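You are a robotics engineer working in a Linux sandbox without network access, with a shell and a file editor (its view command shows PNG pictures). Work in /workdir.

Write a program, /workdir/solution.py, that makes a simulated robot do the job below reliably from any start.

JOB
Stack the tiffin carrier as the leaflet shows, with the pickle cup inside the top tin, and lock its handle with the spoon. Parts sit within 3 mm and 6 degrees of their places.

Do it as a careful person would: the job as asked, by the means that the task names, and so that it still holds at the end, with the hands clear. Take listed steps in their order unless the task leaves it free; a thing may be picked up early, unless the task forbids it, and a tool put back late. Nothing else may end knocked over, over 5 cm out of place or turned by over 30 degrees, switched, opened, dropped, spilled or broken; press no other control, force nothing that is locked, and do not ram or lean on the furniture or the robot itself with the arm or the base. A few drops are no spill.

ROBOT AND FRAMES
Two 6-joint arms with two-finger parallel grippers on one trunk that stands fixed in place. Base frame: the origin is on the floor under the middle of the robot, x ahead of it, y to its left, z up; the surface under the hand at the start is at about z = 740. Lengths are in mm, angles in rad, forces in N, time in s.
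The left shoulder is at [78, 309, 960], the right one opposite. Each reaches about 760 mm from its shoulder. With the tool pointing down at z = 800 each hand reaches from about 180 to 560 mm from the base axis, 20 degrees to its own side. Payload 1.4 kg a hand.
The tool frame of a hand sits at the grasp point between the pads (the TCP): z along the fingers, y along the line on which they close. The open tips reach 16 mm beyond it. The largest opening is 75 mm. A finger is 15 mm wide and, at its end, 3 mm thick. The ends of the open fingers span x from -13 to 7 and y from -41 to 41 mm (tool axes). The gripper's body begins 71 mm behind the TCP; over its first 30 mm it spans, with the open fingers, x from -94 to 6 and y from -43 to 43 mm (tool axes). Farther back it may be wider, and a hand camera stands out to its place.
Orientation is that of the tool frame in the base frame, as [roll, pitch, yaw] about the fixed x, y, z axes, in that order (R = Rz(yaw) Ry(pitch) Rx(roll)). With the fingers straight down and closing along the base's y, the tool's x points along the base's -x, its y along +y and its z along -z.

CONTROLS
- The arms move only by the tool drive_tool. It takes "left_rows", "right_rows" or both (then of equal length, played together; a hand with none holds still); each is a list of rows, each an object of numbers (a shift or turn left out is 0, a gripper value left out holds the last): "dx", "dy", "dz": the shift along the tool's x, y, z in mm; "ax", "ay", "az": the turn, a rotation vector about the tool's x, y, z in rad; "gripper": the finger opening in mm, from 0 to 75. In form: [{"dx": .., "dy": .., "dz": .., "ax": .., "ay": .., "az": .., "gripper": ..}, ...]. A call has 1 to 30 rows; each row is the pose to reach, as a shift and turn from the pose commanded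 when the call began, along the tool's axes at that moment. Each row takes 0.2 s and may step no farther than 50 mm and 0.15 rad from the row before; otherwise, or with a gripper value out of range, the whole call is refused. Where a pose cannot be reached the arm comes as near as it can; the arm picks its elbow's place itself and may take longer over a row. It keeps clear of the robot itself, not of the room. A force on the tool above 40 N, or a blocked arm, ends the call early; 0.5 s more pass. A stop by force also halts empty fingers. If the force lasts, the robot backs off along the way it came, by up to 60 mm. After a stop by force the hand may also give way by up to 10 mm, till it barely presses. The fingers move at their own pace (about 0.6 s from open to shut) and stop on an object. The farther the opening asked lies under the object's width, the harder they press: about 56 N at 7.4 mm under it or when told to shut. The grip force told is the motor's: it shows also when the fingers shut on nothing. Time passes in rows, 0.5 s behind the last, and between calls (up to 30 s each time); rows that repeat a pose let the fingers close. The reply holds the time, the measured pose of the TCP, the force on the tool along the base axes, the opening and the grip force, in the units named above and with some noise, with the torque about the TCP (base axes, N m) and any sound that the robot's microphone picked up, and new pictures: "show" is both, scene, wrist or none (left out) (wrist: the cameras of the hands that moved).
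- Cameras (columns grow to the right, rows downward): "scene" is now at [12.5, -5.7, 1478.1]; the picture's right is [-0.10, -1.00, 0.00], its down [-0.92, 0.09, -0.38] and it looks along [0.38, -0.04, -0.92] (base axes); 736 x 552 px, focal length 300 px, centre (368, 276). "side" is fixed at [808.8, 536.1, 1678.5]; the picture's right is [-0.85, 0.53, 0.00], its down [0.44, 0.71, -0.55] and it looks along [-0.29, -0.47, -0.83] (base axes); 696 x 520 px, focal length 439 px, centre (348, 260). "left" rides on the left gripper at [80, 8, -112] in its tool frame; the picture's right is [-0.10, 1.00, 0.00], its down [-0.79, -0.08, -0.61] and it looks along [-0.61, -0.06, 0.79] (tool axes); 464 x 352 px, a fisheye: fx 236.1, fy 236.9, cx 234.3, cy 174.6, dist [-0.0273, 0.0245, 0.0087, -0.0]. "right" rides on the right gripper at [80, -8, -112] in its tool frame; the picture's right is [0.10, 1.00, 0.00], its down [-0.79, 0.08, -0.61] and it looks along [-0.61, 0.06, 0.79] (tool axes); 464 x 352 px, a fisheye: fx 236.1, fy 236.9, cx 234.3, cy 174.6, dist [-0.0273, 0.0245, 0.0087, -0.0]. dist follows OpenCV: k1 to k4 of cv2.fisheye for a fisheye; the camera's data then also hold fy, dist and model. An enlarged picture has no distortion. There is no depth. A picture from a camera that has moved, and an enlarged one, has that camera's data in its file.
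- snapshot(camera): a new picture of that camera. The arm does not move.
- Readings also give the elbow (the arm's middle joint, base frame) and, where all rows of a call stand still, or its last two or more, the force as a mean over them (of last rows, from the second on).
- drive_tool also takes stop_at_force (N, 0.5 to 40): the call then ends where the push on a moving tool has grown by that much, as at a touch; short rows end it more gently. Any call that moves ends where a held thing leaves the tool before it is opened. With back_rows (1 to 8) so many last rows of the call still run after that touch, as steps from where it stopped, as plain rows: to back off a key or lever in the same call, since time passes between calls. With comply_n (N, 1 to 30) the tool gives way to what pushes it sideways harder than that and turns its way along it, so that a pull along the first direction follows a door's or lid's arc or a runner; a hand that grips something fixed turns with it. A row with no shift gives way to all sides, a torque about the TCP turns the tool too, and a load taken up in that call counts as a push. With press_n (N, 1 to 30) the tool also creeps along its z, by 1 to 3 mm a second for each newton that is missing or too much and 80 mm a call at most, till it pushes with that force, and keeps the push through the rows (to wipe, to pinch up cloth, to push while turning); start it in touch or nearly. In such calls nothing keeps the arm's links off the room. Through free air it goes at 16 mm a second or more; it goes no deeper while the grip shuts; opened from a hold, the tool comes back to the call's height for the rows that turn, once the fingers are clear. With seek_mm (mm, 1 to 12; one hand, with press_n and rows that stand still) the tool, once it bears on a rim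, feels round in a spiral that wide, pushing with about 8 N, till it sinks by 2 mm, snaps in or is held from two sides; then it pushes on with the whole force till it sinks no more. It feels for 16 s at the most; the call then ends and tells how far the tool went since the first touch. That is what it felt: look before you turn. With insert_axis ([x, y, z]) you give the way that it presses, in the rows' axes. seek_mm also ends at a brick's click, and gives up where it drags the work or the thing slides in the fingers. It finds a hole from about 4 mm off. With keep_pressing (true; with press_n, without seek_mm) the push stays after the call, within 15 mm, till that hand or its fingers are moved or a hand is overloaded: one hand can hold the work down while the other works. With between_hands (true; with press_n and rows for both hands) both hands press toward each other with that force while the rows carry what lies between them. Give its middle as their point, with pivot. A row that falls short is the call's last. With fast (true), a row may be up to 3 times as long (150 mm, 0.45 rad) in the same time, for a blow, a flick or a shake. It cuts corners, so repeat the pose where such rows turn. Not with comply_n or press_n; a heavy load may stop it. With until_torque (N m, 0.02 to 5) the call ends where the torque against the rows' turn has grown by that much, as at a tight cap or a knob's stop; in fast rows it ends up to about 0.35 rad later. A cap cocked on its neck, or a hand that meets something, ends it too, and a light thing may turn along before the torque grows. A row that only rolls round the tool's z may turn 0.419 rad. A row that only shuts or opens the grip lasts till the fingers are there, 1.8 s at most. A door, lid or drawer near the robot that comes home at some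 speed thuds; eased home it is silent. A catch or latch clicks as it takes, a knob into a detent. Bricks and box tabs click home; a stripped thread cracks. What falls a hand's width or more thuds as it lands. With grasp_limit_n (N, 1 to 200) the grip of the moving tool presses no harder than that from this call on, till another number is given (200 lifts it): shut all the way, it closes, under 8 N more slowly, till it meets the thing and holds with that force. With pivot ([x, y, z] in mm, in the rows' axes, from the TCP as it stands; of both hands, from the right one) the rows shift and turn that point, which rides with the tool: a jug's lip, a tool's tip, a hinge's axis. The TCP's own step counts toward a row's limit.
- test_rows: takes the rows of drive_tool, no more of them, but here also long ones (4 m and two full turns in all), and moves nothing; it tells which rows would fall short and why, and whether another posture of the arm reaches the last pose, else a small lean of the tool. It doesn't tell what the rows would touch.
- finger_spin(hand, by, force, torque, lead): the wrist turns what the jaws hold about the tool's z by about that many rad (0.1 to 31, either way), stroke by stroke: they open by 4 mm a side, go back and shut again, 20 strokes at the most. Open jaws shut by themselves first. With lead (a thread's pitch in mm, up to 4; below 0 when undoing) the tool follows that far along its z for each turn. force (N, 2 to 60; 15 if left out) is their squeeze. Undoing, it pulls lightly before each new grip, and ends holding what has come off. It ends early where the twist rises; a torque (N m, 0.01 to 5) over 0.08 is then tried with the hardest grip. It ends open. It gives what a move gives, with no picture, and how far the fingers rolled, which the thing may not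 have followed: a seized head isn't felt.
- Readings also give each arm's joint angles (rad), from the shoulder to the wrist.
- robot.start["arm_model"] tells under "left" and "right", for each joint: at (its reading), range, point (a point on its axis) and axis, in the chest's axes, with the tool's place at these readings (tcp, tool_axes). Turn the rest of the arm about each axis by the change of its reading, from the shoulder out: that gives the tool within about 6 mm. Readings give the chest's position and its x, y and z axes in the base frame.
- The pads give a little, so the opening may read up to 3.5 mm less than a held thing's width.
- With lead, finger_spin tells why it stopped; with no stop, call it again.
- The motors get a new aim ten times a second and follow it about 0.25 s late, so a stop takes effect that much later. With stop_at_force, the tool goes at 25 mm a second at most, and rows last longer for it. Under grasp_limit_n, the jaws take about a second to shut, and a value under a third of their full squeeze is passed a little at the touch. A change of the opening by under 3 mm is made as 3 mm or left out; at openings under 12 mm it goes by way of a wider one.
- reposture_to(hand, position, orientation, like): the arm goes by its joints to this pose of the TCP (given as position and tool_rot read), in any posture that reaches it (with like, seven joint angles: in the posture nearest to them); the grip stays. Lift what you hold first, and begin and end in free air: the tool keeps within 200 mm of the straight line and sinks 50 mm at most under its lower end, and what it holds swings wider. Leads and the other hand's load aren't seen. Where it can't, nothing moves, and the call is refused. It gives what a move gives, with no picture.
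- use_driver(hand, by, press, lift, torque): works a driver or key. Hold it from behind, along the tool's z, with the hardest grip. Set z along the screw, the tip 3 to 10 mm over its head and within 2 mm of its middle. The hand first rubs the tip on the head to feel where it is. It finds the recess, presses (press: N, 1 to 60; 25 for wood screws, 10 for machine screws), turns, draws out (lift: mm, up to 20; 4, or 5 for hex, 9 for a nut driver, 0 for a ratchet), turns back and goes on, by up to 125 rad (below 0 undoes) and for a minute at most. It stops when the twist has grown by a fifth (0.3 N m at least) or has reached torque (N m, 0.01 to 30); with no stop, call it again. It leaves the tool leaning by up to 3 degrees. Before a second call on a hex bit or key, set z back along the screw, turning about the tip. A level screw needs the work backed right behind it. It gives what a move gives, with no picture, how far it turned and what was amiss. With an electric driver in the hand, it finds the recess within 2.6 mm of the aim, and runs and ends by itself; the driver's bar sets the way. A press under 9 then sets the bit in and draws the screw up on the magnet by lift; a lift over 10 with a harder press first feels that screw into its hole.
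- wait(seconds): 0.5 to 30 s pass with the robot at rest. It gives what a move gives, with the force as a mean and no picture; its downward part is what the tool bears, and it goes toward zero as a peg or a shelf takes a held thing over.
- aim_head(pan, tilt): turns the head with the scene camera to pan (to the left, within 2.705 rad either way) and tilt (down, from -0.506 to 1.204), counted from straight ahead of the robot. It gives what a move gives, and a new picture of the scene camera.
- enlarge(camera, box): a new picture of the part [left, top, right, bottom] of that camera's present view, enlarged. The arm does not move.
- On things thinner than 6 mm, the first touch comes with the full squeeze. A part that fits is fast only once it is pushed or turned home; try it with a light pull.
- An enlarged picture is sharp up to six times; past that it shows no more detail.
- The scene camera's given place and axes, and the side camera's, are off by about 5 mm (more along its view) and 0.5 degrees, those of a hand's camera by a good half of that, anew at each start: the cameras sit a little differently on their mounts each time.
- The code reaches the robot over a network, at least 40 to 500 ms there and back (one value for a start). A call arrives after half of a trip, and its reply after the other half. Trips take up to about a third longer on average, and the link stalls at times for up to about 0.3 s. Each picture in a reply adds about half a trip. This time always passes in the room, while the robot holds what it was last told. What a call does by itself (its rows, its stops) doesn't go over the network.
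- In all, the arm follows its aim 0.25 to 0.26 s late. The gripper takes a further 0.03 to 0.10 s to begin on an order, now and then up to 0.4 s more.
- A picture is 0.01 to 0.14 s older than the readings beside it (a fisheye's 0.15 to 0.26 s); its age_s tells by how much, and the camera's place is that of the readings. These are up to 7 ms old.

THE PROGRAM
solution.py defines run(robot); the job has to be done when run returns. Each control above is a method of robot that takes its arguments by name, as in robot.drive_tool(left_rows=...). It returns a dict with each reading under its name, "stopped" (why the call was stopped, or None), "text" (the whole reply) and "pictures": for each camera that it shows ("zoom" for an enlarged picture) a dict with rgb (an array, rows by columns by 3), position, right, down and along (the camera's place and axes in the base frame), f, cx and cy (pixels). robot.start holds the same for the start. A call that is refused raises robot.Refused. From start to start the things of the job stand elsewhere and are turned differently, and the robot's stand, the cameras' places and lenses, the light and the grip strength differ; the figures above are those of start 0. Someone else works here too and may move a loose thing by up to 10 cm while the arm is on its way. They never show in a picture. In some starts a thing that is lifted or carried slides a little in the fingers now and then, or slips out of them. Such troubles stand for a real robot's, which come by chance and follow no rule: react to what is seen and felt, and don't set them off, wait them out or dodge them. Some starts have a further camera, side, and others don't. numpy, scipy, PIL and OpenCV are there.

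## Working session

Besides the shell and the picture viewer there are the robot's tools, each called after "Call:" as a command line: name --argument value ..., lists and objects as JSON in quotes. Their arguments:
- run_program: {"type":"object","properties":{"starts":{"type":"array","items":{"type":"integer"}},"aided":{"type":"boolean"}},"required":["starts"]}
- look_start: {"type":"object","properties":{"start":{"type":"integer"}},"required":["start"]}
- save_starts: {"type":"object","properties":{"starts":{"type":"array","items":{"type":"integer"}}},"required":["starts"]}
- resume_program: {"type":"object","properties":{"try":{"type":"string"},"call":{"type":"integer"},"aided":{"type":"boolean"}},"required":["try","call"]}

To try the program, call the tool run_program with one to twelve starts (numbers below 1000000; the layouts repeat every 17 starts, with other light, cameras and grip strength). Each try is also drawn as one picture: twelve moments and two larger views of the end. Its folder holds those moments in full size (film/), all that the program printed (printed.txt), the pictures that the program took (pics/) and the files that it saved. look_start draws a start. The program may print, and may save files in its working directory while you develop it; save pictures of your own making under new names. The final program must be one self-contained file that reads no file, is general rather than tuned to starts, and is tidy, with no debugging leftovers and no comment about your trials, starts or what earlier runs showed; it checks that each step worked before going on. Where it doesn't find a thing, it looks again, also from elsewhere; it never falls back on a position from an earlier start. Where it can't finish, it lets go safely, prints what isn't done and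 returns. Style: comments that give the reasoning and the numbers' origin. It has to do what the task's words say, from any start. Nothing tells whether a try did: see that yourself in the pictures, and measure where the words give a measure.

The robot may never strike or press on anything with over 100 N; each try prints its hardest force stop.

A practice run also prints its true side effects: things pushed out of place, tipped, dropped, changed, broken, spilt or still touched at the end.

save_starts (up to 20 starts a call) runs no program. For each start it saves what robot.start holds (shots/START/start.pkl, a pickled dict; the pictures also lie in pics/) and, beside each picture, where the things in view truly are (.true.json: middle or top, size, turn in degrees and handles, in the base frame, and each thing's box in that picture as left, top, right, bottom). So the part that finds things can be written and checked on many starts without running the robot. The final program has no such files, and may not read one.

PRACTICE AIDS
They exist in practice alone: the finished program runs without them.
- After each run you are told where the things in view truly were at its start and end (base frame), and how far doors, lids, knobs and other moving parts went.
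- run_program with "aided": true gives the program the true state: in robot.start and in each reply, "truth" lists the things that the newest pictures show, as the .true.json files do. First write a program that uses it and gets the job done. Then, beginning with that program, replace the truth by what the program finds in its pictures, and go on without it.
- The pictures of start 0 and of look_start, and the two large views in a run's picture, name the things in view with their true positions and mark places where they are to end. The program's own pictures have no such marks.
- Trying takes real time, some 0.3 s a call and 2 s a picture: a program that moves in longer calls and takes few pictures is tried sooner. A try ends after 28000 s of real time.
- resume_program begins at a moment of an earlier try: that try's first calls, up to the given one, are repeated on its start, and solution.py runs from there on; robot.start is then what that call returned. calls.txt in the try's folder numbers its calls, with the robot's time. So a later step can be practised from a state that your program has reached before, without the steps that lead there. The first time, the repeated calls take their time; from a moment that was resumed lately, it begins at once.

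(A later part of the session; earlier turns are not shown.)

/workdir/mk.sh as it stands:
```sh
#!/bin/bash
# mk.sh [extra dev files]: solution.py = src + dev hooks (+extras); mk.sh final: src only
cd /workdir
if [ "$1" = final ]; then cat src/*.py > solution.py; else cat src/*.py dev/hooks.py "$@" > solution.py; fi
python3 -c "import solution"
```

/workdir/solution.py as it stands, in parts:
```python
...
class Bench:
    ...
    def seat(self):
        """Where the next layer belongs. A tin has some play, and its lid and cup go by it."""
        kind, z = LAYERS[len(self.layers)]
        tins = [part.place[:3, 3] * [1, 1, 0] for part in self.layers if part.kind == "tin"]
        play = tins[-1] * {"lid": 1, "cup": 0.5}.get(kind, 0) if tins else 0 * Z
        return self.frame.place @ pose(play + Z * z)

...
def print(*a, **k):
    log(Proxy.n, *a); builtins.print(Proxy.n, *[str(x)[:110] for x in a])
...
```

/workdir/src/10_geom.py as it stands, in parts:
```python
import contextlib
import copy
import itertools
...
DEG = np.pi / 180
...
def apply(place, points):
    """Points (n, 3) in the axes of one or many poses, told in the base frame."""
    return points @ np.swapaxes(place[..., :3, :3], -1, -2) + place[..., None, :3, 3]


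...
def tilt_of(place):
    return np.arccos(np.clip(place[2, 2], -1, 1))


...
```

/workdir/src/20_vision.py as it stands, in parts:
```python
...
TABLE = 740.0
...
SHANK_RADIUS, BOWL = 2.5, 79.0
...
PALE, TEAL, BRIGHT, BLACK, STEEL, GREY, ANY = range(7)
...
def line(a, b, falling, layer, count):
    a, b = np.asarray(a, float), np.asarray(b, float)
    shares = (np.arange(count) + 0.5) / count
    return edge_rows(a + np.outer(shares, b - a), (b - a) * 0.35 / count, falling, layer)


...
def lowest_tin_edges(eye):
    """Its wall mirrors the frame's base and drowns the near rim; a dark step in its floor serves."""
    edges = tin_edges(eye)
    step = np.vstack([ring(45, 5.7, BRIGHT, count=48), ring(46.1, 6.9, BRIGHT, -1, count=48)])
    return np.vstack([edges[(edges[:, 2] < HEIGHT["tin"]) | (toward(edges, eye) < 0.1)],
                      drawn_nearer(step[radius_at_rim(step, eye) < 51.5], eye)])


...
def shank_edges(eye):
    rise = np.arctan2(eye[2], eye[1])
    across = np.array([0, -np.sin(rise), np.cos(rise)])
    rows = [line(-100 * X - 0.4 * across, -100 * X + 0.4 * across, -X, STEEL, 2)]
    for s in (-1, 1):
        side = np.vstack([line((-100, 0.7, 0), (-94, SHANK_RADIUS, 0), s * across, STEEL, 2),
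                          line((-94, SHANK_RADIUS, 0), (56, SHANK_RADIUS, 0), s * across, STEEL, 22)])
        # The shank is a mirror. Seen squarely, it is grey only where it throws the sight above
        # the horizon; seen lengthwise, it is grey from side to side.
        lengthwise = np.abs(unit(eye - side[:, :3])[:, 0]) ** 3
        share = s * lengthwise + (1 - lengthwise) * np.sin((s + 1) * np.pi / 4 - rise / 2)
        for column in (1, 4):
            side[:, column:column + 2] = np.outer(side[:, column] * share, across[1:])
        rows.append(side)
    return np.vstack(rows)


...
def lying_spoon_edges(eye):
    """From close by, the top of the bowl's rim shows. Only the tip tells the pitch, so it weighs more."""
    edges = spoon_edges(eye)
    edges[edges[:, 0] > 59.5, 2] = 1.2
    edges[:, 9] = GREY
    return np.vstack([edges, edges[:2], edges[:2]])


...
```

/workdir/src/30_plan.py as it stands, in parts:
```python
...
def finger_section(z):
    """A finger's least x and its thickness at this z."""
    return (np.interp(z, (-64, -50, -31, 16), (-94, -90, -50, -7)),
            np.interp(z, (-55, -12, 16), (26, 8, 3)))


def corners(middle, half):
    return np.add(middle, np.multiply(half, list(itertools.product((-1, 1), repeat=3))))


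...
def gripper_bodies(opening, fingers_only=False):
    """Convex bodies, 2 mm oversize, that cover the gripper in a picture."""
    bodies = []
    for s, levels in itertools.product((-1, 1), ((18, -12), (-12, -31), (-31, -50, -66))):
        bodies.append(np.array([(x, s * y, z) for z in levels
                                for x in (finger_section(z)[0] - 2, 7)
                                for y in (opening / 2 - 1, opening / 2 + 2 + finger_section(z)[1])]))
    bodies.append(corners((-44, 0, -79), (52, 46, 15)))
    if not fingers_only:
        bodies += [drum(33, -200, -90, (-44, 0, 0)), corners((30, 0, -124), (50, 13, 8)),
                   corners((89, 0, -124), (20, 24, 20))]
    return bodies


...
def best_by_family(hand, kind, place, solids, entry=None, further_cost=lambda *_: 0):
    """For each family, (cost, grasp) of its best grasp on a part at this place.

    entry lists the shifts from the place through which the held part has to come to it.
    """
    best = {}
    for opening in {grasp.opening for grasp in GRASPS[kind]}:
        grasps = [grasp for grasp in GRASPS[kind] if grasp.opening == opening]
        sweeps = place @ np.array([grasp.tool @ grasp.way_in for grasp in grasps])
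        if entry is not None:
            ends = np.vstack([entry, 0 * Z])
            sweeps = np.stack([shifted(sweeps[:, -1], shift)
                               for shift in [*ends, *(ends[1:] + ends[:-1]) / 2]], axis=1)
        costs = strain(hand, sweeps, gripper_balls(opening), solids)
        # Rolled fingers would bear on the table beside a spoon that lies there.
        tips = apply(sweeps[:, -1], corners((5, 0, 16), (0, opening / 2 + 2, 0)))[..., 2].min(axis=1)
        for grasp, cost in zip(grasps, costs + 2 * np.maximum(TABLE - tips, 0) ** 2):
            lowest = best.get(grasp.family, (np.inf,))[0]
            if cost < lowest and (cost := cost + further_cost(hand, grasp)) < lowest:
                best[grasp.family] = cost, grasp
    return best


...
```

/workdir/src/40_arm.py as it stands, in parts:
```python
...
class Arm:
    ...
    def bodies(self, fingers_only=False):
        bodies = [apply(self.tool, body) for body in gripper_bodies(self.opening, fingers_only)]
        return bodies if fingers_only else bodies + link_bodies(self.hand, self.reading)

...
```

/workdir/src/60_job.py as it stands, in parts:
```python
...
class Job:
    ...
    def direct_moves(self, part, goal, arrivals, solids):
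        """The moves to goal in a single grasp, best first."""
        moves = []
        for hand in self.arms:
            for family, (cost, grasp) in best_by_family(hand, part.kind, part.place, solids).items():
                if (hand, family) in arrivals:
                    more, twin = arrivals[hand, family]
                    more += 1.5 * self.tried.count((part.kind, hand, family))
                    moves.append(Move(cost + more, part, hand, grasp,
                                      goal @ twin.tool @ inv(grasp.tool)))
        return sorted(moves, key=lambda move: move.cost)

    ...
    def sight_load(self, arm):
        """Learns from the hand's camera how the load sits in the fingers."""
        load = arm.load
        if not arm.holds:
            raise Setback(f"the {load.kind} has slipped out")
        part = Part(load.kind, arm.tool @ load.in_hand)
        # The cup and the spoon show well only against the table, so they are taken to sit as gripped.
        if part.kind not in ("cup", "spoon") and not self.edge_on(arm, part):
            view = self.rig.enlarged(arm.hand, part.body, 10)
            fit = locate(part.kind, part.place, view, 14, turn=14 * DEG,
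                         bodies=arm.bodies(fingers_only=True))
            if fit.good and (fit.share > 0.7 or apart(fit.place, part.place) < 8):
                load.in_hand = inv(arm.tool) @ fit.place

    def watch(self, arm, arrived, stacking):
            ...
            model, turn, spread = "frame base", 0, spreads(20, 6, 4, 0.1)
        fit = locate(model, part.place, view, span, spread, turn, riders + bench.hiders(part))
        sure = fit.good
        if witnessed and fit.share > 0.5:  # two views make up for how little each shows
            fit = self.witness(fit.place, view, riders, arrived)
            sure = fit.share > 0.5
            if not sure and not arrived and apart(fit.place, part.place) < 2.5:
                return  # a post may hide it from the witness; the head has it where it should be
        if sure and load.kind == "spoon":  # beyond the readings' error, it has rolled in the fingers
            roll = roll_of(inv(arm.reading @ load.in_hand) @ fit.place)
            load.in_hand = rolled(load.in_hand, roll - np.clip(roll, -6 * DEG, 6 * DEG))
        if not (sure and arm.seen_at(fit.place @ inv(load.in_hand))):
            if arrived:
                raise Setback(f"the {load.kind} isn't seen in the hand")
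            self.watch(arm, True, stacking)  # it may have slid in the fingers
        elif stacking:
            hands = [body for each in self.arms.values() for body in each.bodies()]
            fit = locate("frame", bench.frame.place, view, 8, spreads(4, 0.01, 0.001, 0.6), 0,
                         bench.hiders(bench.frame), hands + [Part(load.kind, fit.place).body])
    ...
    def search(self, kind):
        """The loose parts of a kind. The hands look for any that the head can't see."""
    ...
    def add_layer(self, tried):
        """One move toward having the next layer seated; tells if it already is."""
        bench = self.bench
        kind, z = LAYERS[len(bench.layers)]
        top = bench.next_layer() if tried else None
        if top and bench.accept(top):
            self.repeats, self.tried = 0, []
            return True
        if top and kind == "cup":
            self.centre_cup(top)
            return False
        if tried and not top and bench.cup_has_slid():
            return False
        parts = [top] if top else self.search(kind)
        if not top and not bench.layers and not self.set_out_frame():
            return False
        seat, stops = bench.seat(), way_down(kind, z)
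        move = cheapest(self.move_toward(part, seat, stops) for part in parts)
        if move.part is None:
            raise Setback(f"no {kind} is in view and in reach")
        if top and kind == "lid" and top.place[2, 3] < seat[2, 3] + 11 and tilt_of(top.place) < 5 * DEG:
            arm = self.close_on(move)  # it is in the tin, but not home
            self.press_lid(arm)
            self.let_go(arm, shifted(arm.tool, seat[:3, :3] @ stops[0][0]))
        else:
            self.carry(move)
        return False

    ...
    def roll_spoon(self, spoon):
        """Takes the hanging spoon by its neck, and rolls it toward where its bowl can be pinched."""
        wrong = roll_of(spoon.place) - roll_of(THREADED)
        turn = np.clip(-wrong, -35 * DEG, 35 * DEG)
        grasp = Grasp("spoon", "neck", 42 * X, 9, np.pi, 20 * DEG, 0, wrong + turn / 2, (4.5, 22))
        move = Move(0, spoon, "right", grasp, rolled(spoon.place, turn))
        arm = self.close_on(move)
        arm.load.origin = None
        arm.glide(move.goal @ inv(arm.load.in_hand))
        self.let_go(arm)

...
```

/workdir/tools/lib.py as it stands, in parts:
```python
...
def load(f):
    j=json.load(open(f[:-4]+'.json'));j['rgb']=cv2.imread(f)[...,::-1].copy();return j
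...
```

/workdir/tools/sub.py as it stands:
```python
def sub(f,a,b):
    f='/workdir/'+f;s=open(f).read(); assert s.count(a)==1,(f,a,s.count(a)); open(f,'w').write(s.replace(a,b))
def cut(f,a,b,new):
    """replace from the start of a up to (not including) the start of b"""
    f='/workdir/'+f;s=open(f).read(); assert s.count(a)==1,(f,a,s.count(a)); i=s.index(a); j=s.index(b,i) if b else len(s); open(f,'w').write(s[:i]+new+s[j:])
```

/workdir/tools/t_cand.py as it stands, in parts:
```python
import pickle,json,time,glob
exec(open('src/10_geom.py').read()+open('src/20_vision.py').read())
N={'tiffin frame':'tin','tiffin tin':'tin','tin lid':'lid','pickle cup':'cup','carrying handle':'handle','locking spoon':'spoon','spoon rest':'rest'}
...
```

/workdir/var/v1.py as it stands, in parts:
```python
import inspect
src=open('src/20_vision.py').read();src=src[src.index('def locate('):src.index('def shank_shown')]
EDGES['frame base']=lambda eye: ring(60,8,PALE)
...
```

```bash
cd /workdir && python3 - <<'E'
exec(open('/workdir/tools/sub.py').read())
v='src/20_vision.py'
sub(v,'''"""Its wall mirrors the frame's base and drowns the near rim; a dark step in its floor serves."""''','''"""Its wall mirrors the frame's base and drowns the near rim; a step in its floor serves."""''')
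sub(v,'''        side = np.vstack([line((-100, 0.7, 0), (-94, SHANK_RADIUS, 0), s * across, STEEL, 2),
                          line((-94, SHANK_RADIUS, 0), (56, SHANK_RADIUS, 0), s * across, STEEL, 22)])
''','''        tip, shoulder, neck = (-100, 0.7, 0), (-94, SHANK_RADIUS, 0), (56, SHANK_RADIUS, 0)
        side = np.vstack([line(tip, shoulder, s * across, STEEL, 2),
                          line(shoulder, neck, s * across, STEEL, 22)])
''')
sub(v,'''"""From close by, the top of the bowl's rim shows. Only the tip tells the pitch, so it weighs more."""''','''"""From close by, the bowl's top edge shows. Only the tip tells the pitch, so it weighs more."""''')
p='src/30_plan.py'
sub(p,'''        bodies.append(np.array([(x, s * y, z) for z in levels
                                for x in (finger_section(z)[0] - 2, 7)
                                for y in (opening / 2 - 1, opening / 2 + 2 + finger_section(z)[1])]))
''','''        bodies.append(np.array([(x, s * (opening / 2 + y), z) for z in levels
                                for x in (finger_section(z)[0] - 2, 7)
                                for y in (-1, finger_section(z)[1] + 2)]))
''')
sub(p,'''        tips = apply(sweeps[:, -1], corners((5, 0, 16), (0, opening / 2 + 2, 0)))[..., 2].min(axis=1)
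        for grasp, cost in zip(grasps, costs + 2 * np.maximum(TABLE - tips, 0) ** 2):
''','''        tips = apply(sweeps[:, -1], corners((5, 0, 16), (0, opening / 2 + 2, 0)))[..., 2]
        for grasp, cost in zip(grasps, costs + 2 * np.maximum(TABLE - tips.min(axis=1), 0) ** 2):
''')
sub('src/40_arm.py','''                short = re.search(r"row (\\d+): the arm would meet.*?short by ([\\d.]+)", reply["text"])
''','''                short = re.search(r"row (\\d+): the arm would meet.*?short by ([\\d.]+)",
                                  reply["text"])
''')
j='src/60_job.py'
sub(j,'''            for family, (cost, grasp) in best_by_family(hand, part.kind, part.place, solids).items():
''','''            picks = best_by_family(hand, part.kind, part.place, solids)
            for family, (cost, grasp) in picks.items():
''')
sub(j,"# The cup and the spoon show well only against the table, so they are taken to sit as gripped.","# The cup and the spoon show well only against the table; they are taken to sit as gripped.")
sub(j,'''        if sure and load.kind == "spoon":  # beyond the readings' error, it has rolled in the fingers
''','''        if sure and load.kind == "spoon":
            # The readings are up to 6 degrees off; by any more, it has rolled in the fingers.
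''')
sub(j,'''        if top and kind == "lid" and top.place[2, 3] < seat[2, 3] + 11 and tilt_of(top.place) < 5 * DEG:
''','''        if (top and kind == "lid" and top.place[2, 3] < seat[2, 3] + 11
                and tilt_of(top.place) < 5 * DEG):
''')
sub(j,'''"""Takes the hanging spoon by its neck, and rolls it toward where its bowl can be pinched."""''','''"""Takes the hanging spoon by its neck, and rolls it so that its bowl can be pinched."""''')
sub('src/10_geom.py','import contextlib\n','''"""Stacks the tiffin carrier in the leaflet's order, and locks its handle with the spoon.

The head camera finds the parts by fitting their edges. The frame is first set where both hands
reach it. Each part is then taken under the hand's camera and steered on to the stack by eye,
since the motors' readings are too far off for that, and is seen seated before the next is
fetched. The spoon goes through the first post held by its shank, and through the second held by
its bowl. After any setback the robot frees its hands, looks again and plans anew.
"""

import contextlib
''')
E
awk 'length>100{print FILENAME": "FNR": "length}' src/*.py; ./mk.sh final; python3 - <<'E'
import ast,re,collections
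s=open('/workdir/solution.py').read(); t=ast.parse(s)
names=[n.name for n in ast.walk(t) if isinstance(n,(ast.FunctionDef,ast.ClassDef))]
for n in ast.walk(t):
    if isinstance(n,ast.Name) and isinstance(n.ctx,ast.Store): names.append(n.id)
    if isinstance(n,ast.Attribute) and isinstance(n.ctx,ast.Store): names.append(n.attr)
used={n.id for n in ast.walk(t) if isinstance(n,ast.Name) and isinstance(n.ctx,ast.Load)}|{n.attr for n in ast.walk(t) if isinstance(n,ast.Attribute) and isinstance(n.ctx,ast.Load)}
print('unused',sorted(set(names)-used))
for f in ast.walk(t):
    if isinstance(f,ast.FunctionDef):
        st={n.id for n in ast.walk(f) if isinstance(n,ast.Name) and isinstance(n.ctx,ast.Store)}|{a.arg for a in f.args.args}
        ld={n.id for n in ast.walk(f) if isinstance(n,ast.Name) and isinstance(n.ctx,ast.Load)}
        if st-ld-{'_','self'}: print(f.name,st-ld-{'_','self'})
E
sed -n 345,610p src/20_vision.py
```

```text
unused ['_', '__init__', 'run']
FREE = spreads(50, 12, 8, 15)
UNLEVELLED = spreads(50, 12, 0.6, 15)
STANDING = spreads(50, 0.2, 0.01, 15)
UPRIGHT = spreads(50, 0.4, 0.3, 15)  # for the frame, whose posts show the camera's tilt


def refine(place, sights, spread, reaches, prior=None):
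    """Pulls edges onto the steps in (model, view, hiding bodies) triples: robust least squares."""
    prior = place if prior is None else prior
    stiffness = spread_axes(prior).T / np.square(spread) @ spread_axes(prior)
    if sights[0][0].startswith(ROUND):
        stiffness[3:, 3:] += 1e6 * np.outer(prior[:3, 2], prior[:3, 2])  # no spin shows
    for reach in reaches:
        matches, shown, total = [], 0, 0
        for model, view, bodies in sights:
            drawn = Drawn(model, place, view, bodies)
            if len(drawn.pixels) < 8:
                return Fit(place)
            scale = view.scale_at(drawn.points.mean(axis=0))
            across, height = find_steps(view, drawn, max(reach * scale, 1.5))
            matches.append((view, apply(inv(place), drawn.points), drawn.normal / scale,
                            drawn.pixels + across[:, None] * drawn.normal,
                            np.minimum(height / 18, 1)))
            shown, total = shown + len(across), total + drawn.total
        for _ in range(4):
            astray = np.concatenate(offset(prior, place))
            matrix, pull, hits = stiffness.copy(), -stiffness @ astray, 0.0
            for view, local, normal, found, strength in matches:
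                points = apply(place, local)
                pixels = view.project(points)
                miss = np.sum((found - pixels) * normal, axis=1)
                slope = np.column_stack([np.sum((view.project(points + 0.01 * axis) - pixels)
                                                * normal, axis=1) for axis in (X, Y, Z)]) / 0.01
                slope = np.hstack([slope, np.cross(points - place[:3, 3], slope)])
                # Neighbouring samples err together, so each counts as good to 0.4 mm only.
                weight = strength / (1 + (2.5 * miss / reach) ** 2) ** 2 / 0.4**2
                matrix += slope.T @ (weight[:, None] * slope)
                pull += slope.T @ (weight * miss)
                hits += np.sum((strength > 0) * np.exp(-(miss / 0.6) ** 4))
            step = np.linalg.solve(matrix, pull)
            place = pose(place[:3, 3] + step[:3], rot(step[3:]) @ place[:3, :3])
    return Fit(place, hits, shown, total)


class Slopes:
    """A shrunken picture's gradients, for scoring many poses of a model quickly."""

    def __init__(self, view, cell):
        self.cell = max(cell, 1.0)
        blurred = cv2.GaussianBlur(view.layers, (0, 0), 0.7 * self.cell)
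        columns, rows = (np.arange(0, n, self.cell) for n in view.size)
        down, right = np.gradient(sample(blurred, np.dstack(np.meshgrid(columns, rows))),
                                  axis=(0, 1))
        slopes = np.stack([right, down], axis=-1)
        self.slopes = np.pad(slopes[:, :, [PALE, TEAL, BRIGHT, BLACK, STEEL, GREY, BRIGHT]],
                             ((1, 1), (1, 1), (0, 0), (0, 0)))

    def best_shift(self, drawn, span):
        """The best score of the drawn edges within span px either way, and its shift."""
        steps = np.arange(-int(span / self.cell), int(span / self.cell) + 1)
        cells = np.rint(drawn.pixels / self.cell).astype(int) + 1
        columns = np.clip(cells[:, :1] + steps, 0, self.slopes.shape[1] - 1)[:, None]
        rows = np.clip(cells[:, 1:] + steps, 0, self.slopes.shape[0] - 1)[:, :, None]
        layer = drawn.layer[:, None, None]
        fall = -np.einsum("nijk,nk->nij", self.slopes[rows, columns, layer], drawn.normal)
        score = np.clip(np.where(layer == ANY, np.abs(fall), fall) / 9, -0.3, 1).sum(axis=0)
        row, column = np.unravel_index(np.argmax(score), score.shape)
        return score[row, column] / drawn.total, steps[[column, row]] * self.cell


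def locate(kind, guess, view, span, spread=FREE, turn=8 * DEG, riders=(), bodies=()):
    """Finds a part within span mm and turn rad of a guess.

    riders are bodies that hide it and go with it (in its axes); bodies stay where they are.
    """
    def hiding(place):
        return [apply(place, body) for body in riders] + list(bodies)

    # Only from close by does a wrong distance matter, and a shift change the part's looks.
    close = norm(guess[:3, 3] - view.eye) < 400 and spread[2] > 5
    depths = np.linspace(-0.75, 0.75, 7 if span > 15 else 3) * span if close else (0,)
    part = kind.split()[0]
    has_ring = part not in ("handle", "spoon")
    turns = [0] if has_ring else np.linspace(-turn, turn, 2 * int(turn / (2.5 * DEG)) + 1)
    # The search goes by the plainest feature, which is the top or the spoon's bowl.
    pivot = pose(BOWL * X if close and part == "spoon" else HEIGHT.get(part, 0) * Z)
    middle = guess @ pivot
    scale = view.scale_at(middle[:3, 3])
    coarse = Slopes(view, 1.5 * scale)
    for reach in (span, 5) if close else (span,):
        sight, tries = unit(middle[:3, 3] - view.eye), []
        for angle, depth in itertools.product(turns, depths):
            place = shifted(spun(middle, angle) @ inv(pivot), sight * depth)
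            drawn = Drawn(kind, place, view, hiding(place))
            if len(drawn.pixels) >= 8:
                score, shift = coarse.best_shift(drawn, reach * scale)
                shift = view.place[:3, :2] @ shift / view.scale_at(middle[:3, 3] + sight * depth)
                if not close:
                    shift -= sight * shift[2] / sight[2]
                tries.append((score, shifted(place, shift), shift))
        tries.sort(key=lambda t: -t[0])
        middle = shifted(middle, tries[0][2]) if tries else middle
    best = Fit(guess)
    plain = "frame base" if close and kind == "frame" else kind  # near posts catch on anything
    for place in [place for _, place, _ in tries[:3 if has_ring else 6]] + [guess]:
        rough = refine(place, [(plain, view, hiding(place))], spread, (3.5, 2.5, 1.6)).place
        fits = [refine(rough, [(kind, view, hiding(rough))], spread, (1.0, 0.8), place)]
        if turn and part in ("tin", "frame"):
            # The ring is placed; the lugs or posts now tell the turn. That starts afresh from
            # the guess, for an edge may have been drawn to its neighbour.
            ringed = spun(rough, wrap(yaw_of(place) - yaw_of(rough)))
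            fine, slack = Slopes(view, 0.7 * scale), 3 * scale * (kind == "frame")
            angle = max(np.arange(-turn, turn, DEG), key=lambda a: fine.best_shift(
                Drawn(kind, spun(ringed, a), view, hiding(ringed)), slack)[0])
            fits.append(refine(spun(ringed, angle), [(kind, view, hiding(ringed))], spread,
                               (2.0, 1.4, 1.0, 0.8), prior=spun(place, angle)))
        if kind == "spoon on table":  # with the bowl placed, the shank is tipped till its end fits
            bowl = rough @ pivot
            hinge = unit(np.cross(X, (view.eye - bowl[:3, 3]) @ bowl[:3, :3]))
            fits += [refine(bowl @ pose(0 * X, rot(angle * DEG * hinge)) @ inv(pivot),
                            [(kind, view, hiding(rough))], spread, (2.5, 1.6, 1.0, 0.8), place)
                     for angle in (-9, -6, -3, 3, 6, 9)]
        for fit in fits[-1:] if part == "tin" else fits:
            # A fit that strays far beyond the guess's spread has caught something else.
            astray = np.abs(spread_axes(guess) @ np.concatenate(offset(guess, fit.place))) / spread
            if fit.seen > best.seen and astray[2:5].max() < 3.5:
                best = fit
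        if best.share > 0.85:
            break
    return best


def likeliest(fits):
    return max(fits, key=lambda fit: fit.seen)


def locate_rolled(kind, guess, *search):
    """Finds a loose spoon. If it has fallen it may lie on any side, but that takes more proof."""
    fit = locate(kind, guess, *search)
    if not 0.35 < fit.share < 0.85:
        return fit
    other = likeliest(locate(kind, rolled(guess, roll * DEG), *search)
                      for roll in (-60, -30, 30, 60))
    return other if other.seen > fit.seen + 0.08 else fit


def shank_shown(places, view, bodies):
    """For each pose of the spoon, how many mm of its shank are greyer than both their sides."""
    points = apply(places, np.outer(np.arange(-96, 54, 5), X))
    across = unit(np.cross(points - view.eye, places[:, None, :3, 0]))
    left, *middle, right = (sample(view.layers, view.project(points + side * across))[..., STEEL]
                            for side in (-3.8, -1.2, 0, 1.2, 3.8))
    ridge = np.max(middle, axis=0) - np.maximum(left, right)
    hidden = view.covered(view.project(points).reshape(-1, 2), bodies).reshape(ridge.shape)
    return 5 * np.sum(np.clip((ridge - 4) / 14, 0, 1) * ~hidden, axis=1)


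def triangulate(place, sights, span, spread):
    """Slides each end of the spoon along the first view's sight till the second view agrees."""
    (_, first, _), (_, second, bodies) = sights
    sight = unit(place[:3, 3] - first.eye)
    hinge = unit(np.cross(sight, place[:3, 0])) / 100  # a mm at the spoon's ends
    steps = np.array(list(itertools.product(np.arange(-span, span + 1), repeat=2)))
    tries = np.array([pose(place[:3, 3] + depth * sight, rot(tip * hinge) @ place[:3, :3])
                      for depth, tip in steps])
    score = shank_shown(tries, second, bodies) * np.exp(-0.1 * (norm(steps * [1, 1.5]) / span) ** 2)
    fit = refine(tries[np.argmax(score)], sights, spread, (2.0, 1.4, 1.0, 0.8), prior=place)
    return fit if shank_shown(fit.place[None], second, bodies)[0] > 22 else Fit(place)


class Plan:
    """A view laid flat on the table, CELL mm to the pixel, with x down the rows."""

    CELL = 3.0
    XS, YS = np.arange(90, 1020, CELL), np.arange(-850, 1000, CELL)
    # Each kind's colour, the height of its plainest face, and its half length and width.
    SHAPES = {"frame": ("steel", 8, 60, 60), "tin": ("steel", 48, 55, 55),
              "lid": ("teal", 14, 55, 55), "cup": ("steel", 23, 22, 22),
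              "handle": ("black", 3, 71, 13), "spoon": ("steel", 20, 100, 14)}

    def __init__(self, view):
        self.view = view
        r, g, b = np.moveaxis(view.rgb, -1, 0)
        grey = np.clip((g / (r + 1) - 0.74) / 0.14, 0, 1) * (g < 1.3 * r) * (g < 1.3 * b)
        colours = {"table": is_table(cv2.GaussianBlur(view.rgb, (0, 0), 1)),
                   "teal": np.clip((g - 1.2 * r) / 15, 0, 1),
                   "steel": grey * np.clip((g - 52) / 20, 0, 1),
                   "black": grey * np.clip((76 - g) / 15, 0, 1)}
        self.colours = {name: image.astype(np.float32) for name, image in colours.items()}

    def flat(self, colour, height=0.0):
        points = np.stack(np.meshgrid(self.XS, self.YS, [TABLE + height], indexing="ij"), -1)
        pixels = self.view.project(points[:, :, 0]).astype(np.float32)
        return cv2.remap(self.colours[colour], pixels, None, cv2.INTER_LINEAR)

    def stencil(self, kind, yaw):
        """Weights that give a shape's mean colour less that of a band round it."""
        _, _, length, width = self.SHAPES[kind]
        steps = np.arange(-(length + 12) // self.CELL, 1) * self.CELL
        x, y = np.meshgrid(*[np.r_[steps, -steps[-2::-1]]] * 2, indexing="ij")
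        x, y = x * np.cos(yaw) + y * np.sin(yaw), y * np.cos(yaw) - x * np.sin(yaw)
        if length == width:
            pieces = [np.hypot(x, y) - length]
        elif kind == "spoon":
            pieces = [np.hypot((x - BOWL) / 1.5, y) - width,
                      np.maximum(np.abs(x + 22) - 76, np.abs(y) - 2.2)]
        else:
            pieces = [np.maximum(np.abs(x) - length, np.abs(y) - width)]
        weights = 0.0
        for outside in pieces:
            inside, band = outside < 0, (outside > 3) & (outside < 10)
            weights += inside / inside.sum() - band / band.sum()
        return (weights / len(pieces)).astype(np.float32)

    def candidates(self, kind, count, lift=0.0):
        """Rough poses of up to count patches shaped and coloured like this kind, best first."""
        colour, height, length, width = self.SHAPES[kind]
        image = self.flat(colour, height + lift)
        yaws = ([0.0] if length == width else
                np.arange(0, 360, 2.5) * DEG if kind == "spoon" else np.arange(0, 180, 5) * DEG)
        score, best_yaw = np.full(image.shape, -1.0), np.zeros(image.shape)
        for yaw in yaws:
            match = cv2.filter2D(image, -1, self.stencil(kind, yaw))
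            best_yaw[match > score] = yaw
            score = np.maximum(score, match)
        # Parts have table round them; patches on the leaflet, the walls and the arms don't.
        side = 2 * int((length + 45) / self.CELL) + 1
        score *= np.minimum(cv2.blur(self.flat("table", height + lift), (side, side)) / 0.3, 1)
        found = []
        while len(found) < count and score.max() > 0.33:
            i, j = np.unravel_index(np.argmax(score), score.shape)
            place = level((self.XS[i], self.YS[j], TABLE + lift), best_yaw[i, j])
            found.append(place @ ON_REST if kind == "spoon" else place)
            score[np.hypot(self.XS[:, None] - self.XS[i], self.YS - self.YS[j]) < length + 20] = -1
        return found

    def patches(self, mask, least_area):
        """Bounds (x from, x to, y from, y to) of the connected patches of a flat mask."""
        _, _, stats, _ = cv2.connectedComponentsWithStats(mask.astype(np.uint8))
        return [(self.XS[i], self.XS[i + rows - 1], self.YS[j], self.YS[j + columns - 1])
                for j, i, columns, rows, area in stats[1:] if area * self.CELL**2 > least_area]

    def table_bounds(self):
        table = cv2.morphologyEx(self.flat("table"), cv2.MORPH_OPEN, np.ones((5, 5))) > 0.5
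        bounds = np.array(self.patches(table, 1500)).reshape(-1, 4)
        if not len(bounds):
            return None
        return bounds[:, 0].min(), bounds[:, 1].max(), bounds[:, 2].min(), bounds[:, 3].max()

    def tall_things(self, table):
        """Bounds of things on the table that are larger than any part, such as the leaflet."""
        side = 2 * int(64 / self.CELL) + 1
        solid = cv2.medianBlur((self.flat("table") < 0.5).astype(np.uint8), 5)
        solid = cv2.morphologyEx(solid, cv2.MORPH_OPEN, np.ones((side, side)))
        solid[(self.XS < 480) | (self.XS > table[1] - 25)] = 0  # nearer are the parked arms
        solid[:, (self.YS < table[2] + 25) | (self.YS > table[3] - 25)] = 0
        return self.patches(solid, 8000)

    def free_radius(self):
        """For each cell, how far it is to anything that isn't bare table."""
        table = cv2.medianBlur((self.flat("table") > 0.5).astype(np.uint8), 3)
        return cv2.distanceTransform(table, cv2.DIST_L2, 5) * self.CELL
```

```bash
cd /workdir && ./mk.sh final && cp solution.py bak/final_051.py && cp -r src bak/src_run051
```

```text
(no output)
```

Call:
run_program --starts '[145,146,147,148,158,166,168,170,171,174,176,178]' --aided false

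```text
start 145: the program ran to its end; ended at 963 s after 487 calls; force stops 0; side effects: none; picture: runs/051_start145/film.png
truly, at the start (base frame, mm): tiffin frame middle [399.0, 119.0, 829.0], turned -96.0 degrees; tiffin tin middle [462.0, 293.0, 764.0], turned -53.0 degrees; tin lid middle [234.0, 314.0, 750.0], turned 11.0 degrees; tiffin tin middle [645.0, 57.0, 764.0], turned -18.0 degrees; tin lid middle [341.0, -62.0, 750.0], turned -128.0 degrees; tiffin tin middle [416.0, 520.0, 764.0], turned -148.0 degrees; tin lid middle [633.0, -158.0, 750.0], turned 180.0 degrees; pickle cup middle [253.0, 439.0, 752.0], turned 28.0 degrees; carrying handle middle [281.0, 127.0, 763.0], turned -90.0 degrees; locking spoon middle [209.0, 99.0, 761.0], turned -94.0 degrees; spoon rest middle [210.0, 104.0, 752.0], turned -94.0 degrees; leaflet middle [686.0, 453.0, 873.0], turned -93.0 degrees
truly, at the end (base frame, mm): tiffin frame middle [345.0, -27.0, 829.0], turned -97.0 degrees; tiffin tin middle [346.0, -27.0, 815.0], turned -97.0 degrees; tin lid middle [346.0, -28.0, 832.0], turned 74.0 degrees; tiffin tin middle [346.0, -26.0, 862.0], turned -97.0 degrees; tin lid middle [347.0, -26.0, 785.0], turned -161.0 degrees; tiffin tin middle [346.0, -26.0, 769.0], turned 83.0 degrees; tin lid middle [347.0, -26.0, 878.0], turned -87.0 degrees; pickle cup middle [347.0, -26.0, 854.0], turned -155.0 degrees; carrying handle middle [346.0, -25.0, 911.0], turned -97.0 degrees; locking spoon middle [342.0, -44.0, 896.0], turned -97.0 degrees; spoon rest middle [209.0, 104.0, 752.0], turned -93.0 degrees

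start 146: the program ran to its end; ended at 1074 s after 587 calls; force stops 0; side effects: none; picture: runs/051_start146/film.png
truly, at the start (base frame, mm): tiffin frame middle [404.0, 7.0, 829.0], turned -95.0 degrees; tiffin tin middle [520.0, 186.0, 764.0], turned -118.0 degrees; tin lid middle [312.0, 173.0, 750.0], turned -92.0 degrees; tiffin tin middle [586.0, -75.0, 764.0], turned 104.0 degrees; tin lid middle [340.0, -147.0, 750.0], turned -79.0 degrees; tiffin tin middle [366.0, 466.0, 764.0], turned -42.0 degrees; tin lid middle [364.0, -316.0, 750.0], turned 48.0 degrees; pickle cup middle [316.0, 278.0, 752.0], turned -176.0 degrees; carrying handle middle [285.0, 20.0, 763.0], turned -90.0 degrees; locking spoon middle [194.0, -52.0, 761.0], turned -75.0 degrees; spoon rest middle [193.0, -47.0, 752.0], turned -75.0 degrees
truly, at the end (base frame, mm): tiffin frame middle [372.0, -3.0, 829.0], turned -92.0 degrees; tiffin tin middle [373.0, -2.0, 815.0], turned 88.0 degrees; tin lid middle [373.0, -3.0, 878.0], turned -44.0 degrees; tiffin tin middle [372.0, -2.0, 862.0], turned 87.0 degrees; tin lid middle [373.0, -2.0, 832.0], turned -60.0 degrees; tiffin tin middle [373.0, -2.0, 769.0], turned -92.0 degrees; tin lid middle [373.0, -3.0, 785.0], turned 117.0 degrees; pickle cup middle [372.0, -3.0, 854.0], turned -168.0 degrees; carrying handle middle [372.0, -1.0, 912.0], turned -92.0 degrees; locking spoon middle [370.0, -22.0, 896.0], turned -93.0 degrees

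start 147: the program ran to its end; ended at 1257 s after 661 calls; force stops 0; side effects: none; picture: runs/051_start147/film.png
truly, at the start (base frame, mm): tiffin frame middle [523.0, 144.0, 829.0], turned -121.0 degrees; tiffin tin middle [447.0, 353.0, 764.0], turned -94.0 degrees; tin lid middle [301.0, 364.0, 750.0], turned -106.0 degrees; tiffin tin middle [549.0, -73.0, 764.0], turned 84.0 degrees; tin lid middle [377.0, -53.0, 750.0], turned -103.0 degrees; tiffin tin middle [535.0, 531.0, 764.0], turned 146.0 degrees; tin lid middle [395.0, -218.0, 750.0], turned 8.0 degrees; pickle cup middle [344.0, 506.0, 752.0], turned -25.0 degrees; carrying handle middle [353.0, 175.0, 763.0], turned -80.0 degrees; locking spoon middle [257.0, 147.0, 761.0], turned -96.0 degrees; spoon rest middle [258.0, 153.0, 752.0], turned -96.0 degrees
truly, at the end (base frame, mm): tiffin frame middle [359.0, -1.0, 829.0], turned -96.0 degrees; tiffin tin middle [360.0, -2.0, 769.0], turned -96.0 degrees; tin lid middle [359.0, -3.0, 879.0], turned 108.0 degrees; tiffin tin middle [360.0, -2.0, 815.0], turned 84.0 degrees; tin lid middle [360.0, -1.0, 832.0], turned 150.0 degrees; tiffin tin middle [359.0, -2.0, 862.0], turned 84.0 degrees; tin lid middle [360.0, -2.0, 785.0], turned -68.0 degrees; pickle cup middle [361.0, -3.0, 854.0], turned -80.0 degrees; carrying handle middle [359.0, -1.0, 912.0], turned -97.0 degrees; locking spoon middle [356.0, -21.0, 896.0], turned -97.0 degrees; spoon rest middle [258.0, 153.0, 752.0], turned -96.0 degrees
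Trying again: the tin doesn't line up with its place

start 148: the program ran to its end; ended at 851 s after 487 calls; force stops 0; side effects: none; picture: runs/051_start148/film.png
truly, at the start (base frame, mm): tiffin frame middle [429.0, 139.0, 829.0], turned -138.0 degrees; tiffin tin middle [440.0, 395.0, 764.0], turned -100.0 degrees; tin lid middle [276.0, 513.0, 750.0], turned -131.0 degrees; tiffin tin middle [621.0, 35.0, 764.0], turned -163.0 degrees; tin lid middle [283.0, -151.0, 750.0], turned -150.0 degrees; tiffin tin middle [457.0, 602.0, 764.0], turned -140.0 degrees; tin lid middle [529.0, -197.0, 750.0], turned -171.0 degrees; pickle cup middle [263.0, 370.0, 752.0], turned -13.0 degrees; carrying handle middle [281.0, 167.0, 763.0], turned -87.0 degrees; locking spoon middle [202.0, 190.0, 761.0], turned -98.0 degrees; spoon rest middle [203.0, 195.0, 752.0], turned -98.0 degrees
truly, at the end (base frame, mm): tiffin frame middle [369.0, 8.0, 829.0], turned -95.0 degrees; tiffin tin middle [370.0, 8.0, 862.0], turned 85.0 degrees; tin lid middle [370.0, 9.0, 785.0], turned 114.0 degrees; tiffin tin middle [370.0, 9.0, 769.0], turned -95.0 degrees; tin lid middle [370.0, 9.0, 878.0], turned 164.0 degrees; tiffin tin middle [370.0, 8.0, 815.0], turned 85.0 degrees; tin lid middle [370.0, 9.0, 832.0], turned -96.0 degrees; pickle cup middle [369.0, 9.0, 854.0], turned 175.0 degrees; carrying handle middle [370.0, 9.0, 911.0], turned -95.0 degrees; locking spoon middle [366.0, -11.0, 896.0], turned -95.0 degrees; spoon rest middle [203.0, 195.0, 752.0], turned -98.0 degrees

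start 158: the program ran to its end; ended at 1157 s after 646 calls; force stops 0; side effects: none; picture: runs/051_start158/film.png
truly, at the start (base frame, mm): tiffin frame middle [522.0, 108.0, 829.0], turned -101.0 degrees; tiffin tin middle [587.0, 333.0, 764.0], turned 153.0 degrees; tin lid middle [420.0, 285.0, 750.0], turned -90.0 degrees; tiffin tin middle [684.0, -93.0, 764.0], turned 90.0 degrees; tin lid middle [485.0, -57.0, 750.0], turned -151.0 degrees; tiffin tin middle [566.0, 505.0, 764.0], turned -86.0 degrees; tin lid middle [401.0, -255.0, 750.0], turned 44.0 degrees; pickle cup middle [317.0, 375.0, 752.0], turned 167.0 degrees; carrying handle middle [392.0, 121.0, 763.0], turned 81.0 degrees; locking spoon middle [292.0, 59.0, 761.0], turned -93.0 degrees; spoon rest middle [293.0, 64.0, 752.0], turned -93.0 degrees
truly, at the end (base frame, mm): tiffin frame middle [411.0, 2.0, 829.0], turned -92.0 degrees; tiffin tin middle [412.0, 1.0, 815.0], turned 88.0 degrees; tin lid middle [411.0, 2.0, 785.0], turned -32.0 degrees; tiffin tin middle [412.0, 1.0, 862.0], turned 88.0 degrees; tin lid middle [412.0, 1.0, 878.0], turned -126.0 degrees; tiffin tin middle [412.0, 2.0, 769.0], turned 88.0 degrees; tin lid middle [411.0, 1.0, 832.0], turned 92.0 degrees; pickle cup middle [411.0, 2.0, 854.0], turned 5.0 degrees; carrying handle middle [412.0, 2.0, 911.0], turned -92.0 degrees; locking spoon middle [409.0, -17.0, 896.0], turned -93.0 degrees
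Trying again: the lid isn't where it was

start 166: the program ran to its end; ended at 1240 s after 619 calls; force stops 0; side effects: none; picture: runs/051_start166/film.png
truly, at the start (base frame, mm): tiffin frame middle [461.0, 11.0, 829.0], turned -72.0 degrees; tiffin tin middle [453.0, 188.0, 764.0], turned -91.0 degrees; tin lid middle [261.0, 190.0, 750.0], turned -110.0 degrees; tiffin tin middle [451.0, -160.0, 764.0], turned -169.0 degrees; tin lid middle [271.0, -287.0, 750.0], turned -78.0 degrees; tiffin tin middle [281.0, 419.0, 764.0], turned -106.0 degrees; tin lid middle [514.0, -344.0, 750.0], turned -65.0 degrees; pickle cup middle [411.0, 324.0, 752.0], turned -102.0 degrees; carrying handle middle [312.0, -90.0, 763.0], turned 107.0 degrees; locking spoon middle [188.0, 3.0, 761.0], turned -93.0 degrees; spoon rest middle [189.0, 8.0, 752.0], turned -93.0 degrees
truly, at the end (base frame, mm): tiffin frame middle [360.0, 70.0, 829.0], turned -82.0 degrees; tiffin tin middle [361.0, 70.0, 862.0], turned -82.0 degrees; tin lid middle [360.0, 68.0, 785.0], turned -13.0 degrees; tiffin tin middle [361.0, 69.0, 815.0], turned 98.0 degrees; tin lid middle [362.0, 70.0, 878.0], turned 50.0 degrees; tiffin tin middle [360.0, 69.0, 769.0], turned 98.0 degrees; tin lid middle [361.0, 69.0, 832.0], turned -76.0 degrees; pickle cup middle [361.0, 70.0, 854.0], turned 135.0 degrees; carrying handle middle [361.0, 70.0, 911.0], turned 98.0 degrees; locking spoon middle [170.0, 30.0, 761.0], turned -94.0 degrees
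Trying again: the tin doesn't line up with its place
Trying again: the fingers don't get round the spoon
Trying again: the spoon isn't in view and in reach
Trying again: the spoon isn't in view and in reach
Trying again: the spoon isn't in view and in reach
Trying again: the spoon isn't in view and in reach
Trying again: the spoon isn't in view and in reach
Not done, as the spoon isn't in view and in reach. Still to go on: spoon.

start 168: the program ran to its end; ended at 1208 s after 632 calls; force stops 0; side effects: none; picture: runs/051_start168/film.png
truly, at the start (base frame, mm): tiffin frame middle [504.0, 44.0, 829.0], turned 86.0 degrees; tiffin tin middle [472.0, 220.0, 764.0], turned 95.0 degrees; tin lid middle [227.0, 248.0, 750.0], turned -89.0 degrees; tiffin tin middle [561.0, -105.0, 764.0], turned 2.0 degrees; tin lid middle [313.0, -162.0, 750.0], turned 0.0 degrees; tiffin tin middle [420.0, 388.0, 764.0], turned -32.0 degrees; tin lid middle [542.0, -285.0, 750.0], turned 19.0 degrees; pickle cup middle [292.0, 356.0, 752.0], turned -19.0 degrees; carrying handle middle [349.0, 114.0, 763.0], turned -94.0 degrees; locking spoon middle [203.0, 42.0, 761.0], turned -113.0 degrees; spoon rest middle [205.0, 47.0, 752.0], turned -113.0 degrees
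truly, at the end (base frame, mm): tiffin frame middle [388.0, -18.0, 829.0], turned 83.0 degrees; tiffin tin middle [389.0, -18.0, 815.0], turned 83.0 degrees; tin lid middle [389.0, -18.0, 878.0], turned -136.0 degrees; tiffin tin middle [389.0, -18.0, 769.0], turned 83.0 degrees; tin lid middle [390.0, -17.0, 785.0], turned -108.0 degrees; tiffin tin middle [389.0, -18.0, 862.0], turned -97.0 degrees; tin lid middle [389.0, -18.0, 832.0], turned 102.0 degrees; pickle cup middle [388.0, -16.0, 854.0], turned 174.0 degrees; carrying handle middle [389.0, -17.0, 911.0], turned -98.0 degrees; locking spoon middle [385.0, -37.0, 896.0], turned -97.0 degrees

start 170: the program ran to its end; ended at 1106 s after 627 calls; force stops 0; side effects: none; picture: runs/051_start170/film.png
truly, at the start (base frame, mm): tiffin frame middle [605.0, 5.0, 829.0], turned -32.0 degrees; tiffin tin middle [590.0, 187.0, 764.0], turned -99.0 degrees; tin lid middle [439.0, 205.0, 750.0], turned -80.0 degrees; tiffin tin middle [725.0, -180.0, 764.0], turned -38.0 degrees; tin lid middle [436.0, -238.0, 750.0], turned -95.0 degrees; tiffin tin middle [599.0, 427.0, 764.0], turned 172.0 degrees; tin lid middle [520.0, -423.0, 750.0], turned 80.0 degrees; pickle cup middle [429.0, 440.0, 752.0], turned -163.0 degrees; carrying handle middle [434.0, -26.0, 763.0], turned -111.0 degrees; locking spoon middle [313.0, 73.0, 761.0], turned -101.0 degrees; spoon rest middle [315.0, 78.0, 752.0], turned -101.0 degrees
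truly, at the end (base frame, mm): tiffin frame middle [413.0, 7.0, 829.0], turned -89.0 degrees; tiffin tin middle [414.0, 6.0, 862.0], turned -90.0 degrees; tin lid middle [414.0, 6.0, 878.0], turned -159.0 degrees; tiffin tin middle [414.0, 8.0, 815.0], turned 91.0 degrees; tin lid middle [414.0, 6.0, 785.0], turned -144.0 degrees; tiffin tin middle [414.0, 7.0, 769.0], turned 91.0 degrees; tin lid middle [414.0, 7.0, 832.0], turned 87.0 degrees; pickle cup middle [413.0, 8.0, 854.0], turned 76.0 degrees; carrying handle middle [413.0, 9.0, 911.0], turned 91.0 degrees; locking spoon middle [412.0, -13.0, 896.0], turned -89.0 degrees
Trying again: the spoon doesn't line up with its place

start 171: the program ran to its end; ended at 1116 s after 593 calls; force stops 0; side effects: none; picture: runs/051_start171/film.png
truly, at the start (base frame, mm): tiffin frame middle [471.0, 62.0, 829.0], turned 19.0 degrees; tiffin tin middle [494.0, 285.0, 764.0], turned -44.0 degrees; tin lid middle [318.0, 217.0, 750.0], turned -90.0 degrees; tiffin tin middle [563.0, -114.0, 764.0], turned -89.0 degrees; tin lid middle [279.0, -187.0, 750.0], turned -120.0 degrees; tiffin tin middle [476.0, 460.0, 764.0], turned -176.0 degrees; tin lid middle [561.0, -388.0, 750.0], turned -158.0 degrees; pickle cup middle [251.0, 406.0, 752.0], turned 146.0 degrees; carrying handle middle [336.0, 70.0, 763.0], turned -99.0 degrees; locking spoon middle [207.0, 123.0, 761.0], turned -98.0 degrees; spoon rest middle [208.0, 129.0, 752.0], turned -98.0 degrees
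truly, at the end (base frame, mm): tiffin frame middle [374.0, -2.0, 829.0], turned 92.0 degrees; tiffin tin middle [375.0, -2.0, 815.0], turned -88.0 degrees; tin lid middle [375.0, -1.0, 785.0], turned 1.0 degrees; tiffin tin middle [375.0, -1.0, 862.0], turned -88.0 degrees; tin lid middle [376.0, -2.0, 832.0], turned -127.0 degrees; tiffin tin middle [375.0, -2.0, 769.0], turned 92.0 degrees; tin lid middle [375.0, 0.0, 878.0], turned -96.0 degrees; pickle cup middle [374.0, 0.0, 854.0], turned 125.0 degrees; carrying handle middle [374.0, -1.0, 911.0], turned -88.0 degrees; locking spoon middle [374.0, -22.0, 896.0], turned -88.0 degrees; spoon rest middle [208.0, 129.0, 752.0], turned -98.0 degrees
Trying again: the handle isn't where it was

start 174: the program ran to its end; ended at 1147 s after 555 calls; force stops 0; side effects: none; picture: runs/051_start174/film.png
truly, at the start (base frame, mm): tiffin frame middle [403.0, -30.0, 829.0], turned -91.0 degrees; tiffin tin middle [526.0, 140.0, 764.0], turned -22.0 degrees; tin lid middle [299.0, 211.0, 750.0], turned 63.0 degrees; tiffin tin middle [464.0, -195.0, 764.0], turned 39.0 degrees; tin lid middle [240.0, -286.0, 750.0], turned -7.0 degrees; tiffin tin middle [422.0, 417.0, 764.0], turned -93.0 degrees; tin lid middle [437.0, -481.0, 750.0], turned 137.0 degrees; pickle cup middle [516.0, 279.0, 752.0], turned -77.0 degrees; carrying handle middle [274.0, -59.0, 763.0], turned -86.0 degrees; locking spoon middle [198.0, -99.0, 761.0], turned -88.0 degrees; spoon rest middle [198.0, -94.0, 752.0], turned -88.0 degrees
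truly, at the end (base frame, mm): tiffin frame middle [352.0, -2.0, 829.0], turned -90.0 degrees; tiffin tin middle [352.0, -3.0, 815.0], turned -90.0 degrees; tin lid middle [353.0, -3.0, 832.0], turned 64.0 degrees; tiffin tin middle [353.0, -2.0, 862.0], turned 90.0 degrees; tin lid middle [353.0, -3.0, 879.0], turned -37.0 degrees; tiffin tin middle [353.0, -2.0, 769.0], turned 90.0 degrees; tin lid middle [353.0, -2.0, 785.0], turned 168.0 degrees; pickle cup middle [350.0, -3.0, 854.0], turned -151.0 degrees; carrying handle middle [352.0, -1.0, 912.0], turned 90.0 degrees; locking spoon middle [351.0, -22.0, 896.0], turned -91.0 degrees; spoon rest middle [198.0, -94.0, 752.0], turned -88.0 degrees

start 176: the program ran to its end; ended at 984 s after 602 calls; force stops 0; side effects: none; picture: runs/051_start176/film.png
truly, at the start (base frame, mm): tiffin frame middle [423.0, -32.0, 829.0], turned 78.0 degrees; tiffin tin middle [474.0, 192.0, 764.0], turned -100.0 degrees; tin lid middle [333.0, 181.0, 750.0], turned -94.0 degrees; tiffin tin middle [544.0, -266.0, 764.0], turned 83.0 degrees; tin lid middle [401.0, -226.0, 750.0], turned -80.0 degrees; tiffin tin middle [432.0, 380.0, 764.0], turned -48.0 degrees; tin lid middle [348.0, -405.0, 750.0], turned -61.0 degrees; pickle cup middle [570.0, -124.0, 752.0], turned 121.0 degrees; carrying handle middle [295.0, -47.0, 763.0], turned -98.0 degrees; locking spoon middle [196.0, 1.0, 761.0], turned -105.0 degrees; spoon rest middle [198.0, 6.0, 752.0], turned -105.0 degrees
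truly, at the end (base frame, mm): tiffin frame middle [371.0, -38.0, 829.0], turned 84.0 degrees; tiffin tin middle [372.0, -37.0, 862.0], turned -96.0 degrees; tin lid middle [373.0, -36.0, 878.0], turned -110.0 degrees; tiffin tin middle [371.0, -37.0, 769.0], turned -96.0 degrees; tin lid middle [372.0, -37.0, 785.0], turned -106.0 degrees; tiffin tin middle [372.0, -37.0, 815.0], turned -97.0 degrees; tin lid middle [372.0, -37.0, 832.0], turned -17.0 degrees; pickle cup middle [372.0, -37.0, 854.0], turned 156.0 degrees; carrying handle middle [371.0, -37.0, 911.0], turned 84.0 degrees; locking spoon middle [368.0, -57.0, 896.0], turned -96.0 degrees

start 178: the program ran to its end; ended at 1318 s after 796 calls; force stops 0; side effects: none; picture: runs/051_start178/film.png
truly, at the start (base frame, mm): tiffin frame middle [434.0, 162.0, 829.0], turned 177.0 degrees; tiffin tin middle [532.0, 370.0, 764.0], turned -74.0 degrees; tin lid middle [354.0, 348.0, 750.0], turned 49.0 degrees; tiffin tin middle [540.0, -25.0, 764.0], turned 90.0 degrees; tin lid middle [305.0, 3.0, 750.0], turned -83.0 degrees; tiffin tin middle [513.0, 593.0, 764.0], turned 115.0 degrees; tin lid middle [466.0, -208.0, 750.0], turned 125.0 degrees; pickle cup middle [342.0, 533.0, 752.0], turned -148.0 degrees; carrying handle middle [285.0, 165.0, 763.0], turned -116.0 degrees; locking spoon middle [181.0, 210.0, 761.0], turned -90.0 degrees; spoon rest middle [181.0, 215.0, 752.0], turned -90.0 degrees
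truly, at the end (base frame, mm): tiffin frame middle [357.0, -10.0, 829.0], turned -95.0 degrees; tiffin tin middle [357.0, -10.0, 769.0], turned 85.0 degrees; tin lid middle [357.0, -10.0, 878.0], turned -97.0 degrees; tiffin tin middle [357.0, -9.0, 862.0], turned 86.0 degrees; tin lid middle [356.0, -10.0, 832.0], turned -97.0 degrees; tiffin tin middle [356.0, -10.0, 815.0], turned -95.0 degrees; tin lid middle [358.0, -10.0, 785.0], turned 122.0 degrees; pickle cup middle [356.0, -8.0, 854.0], turned 153.0 degrees; carrying handle middle [357.0, -9.0, 911.0], turned -95.0 degrees; locking spoon middle [354.0, -30.0, 896.0], turned -95.0 degrees; spoon rest middle [178.0, 220.0, 752.0], turned -92.0 degrees
Trying again: the tin isn't seen in the hand
Trying again: the right arm was stopped: out of reach
```

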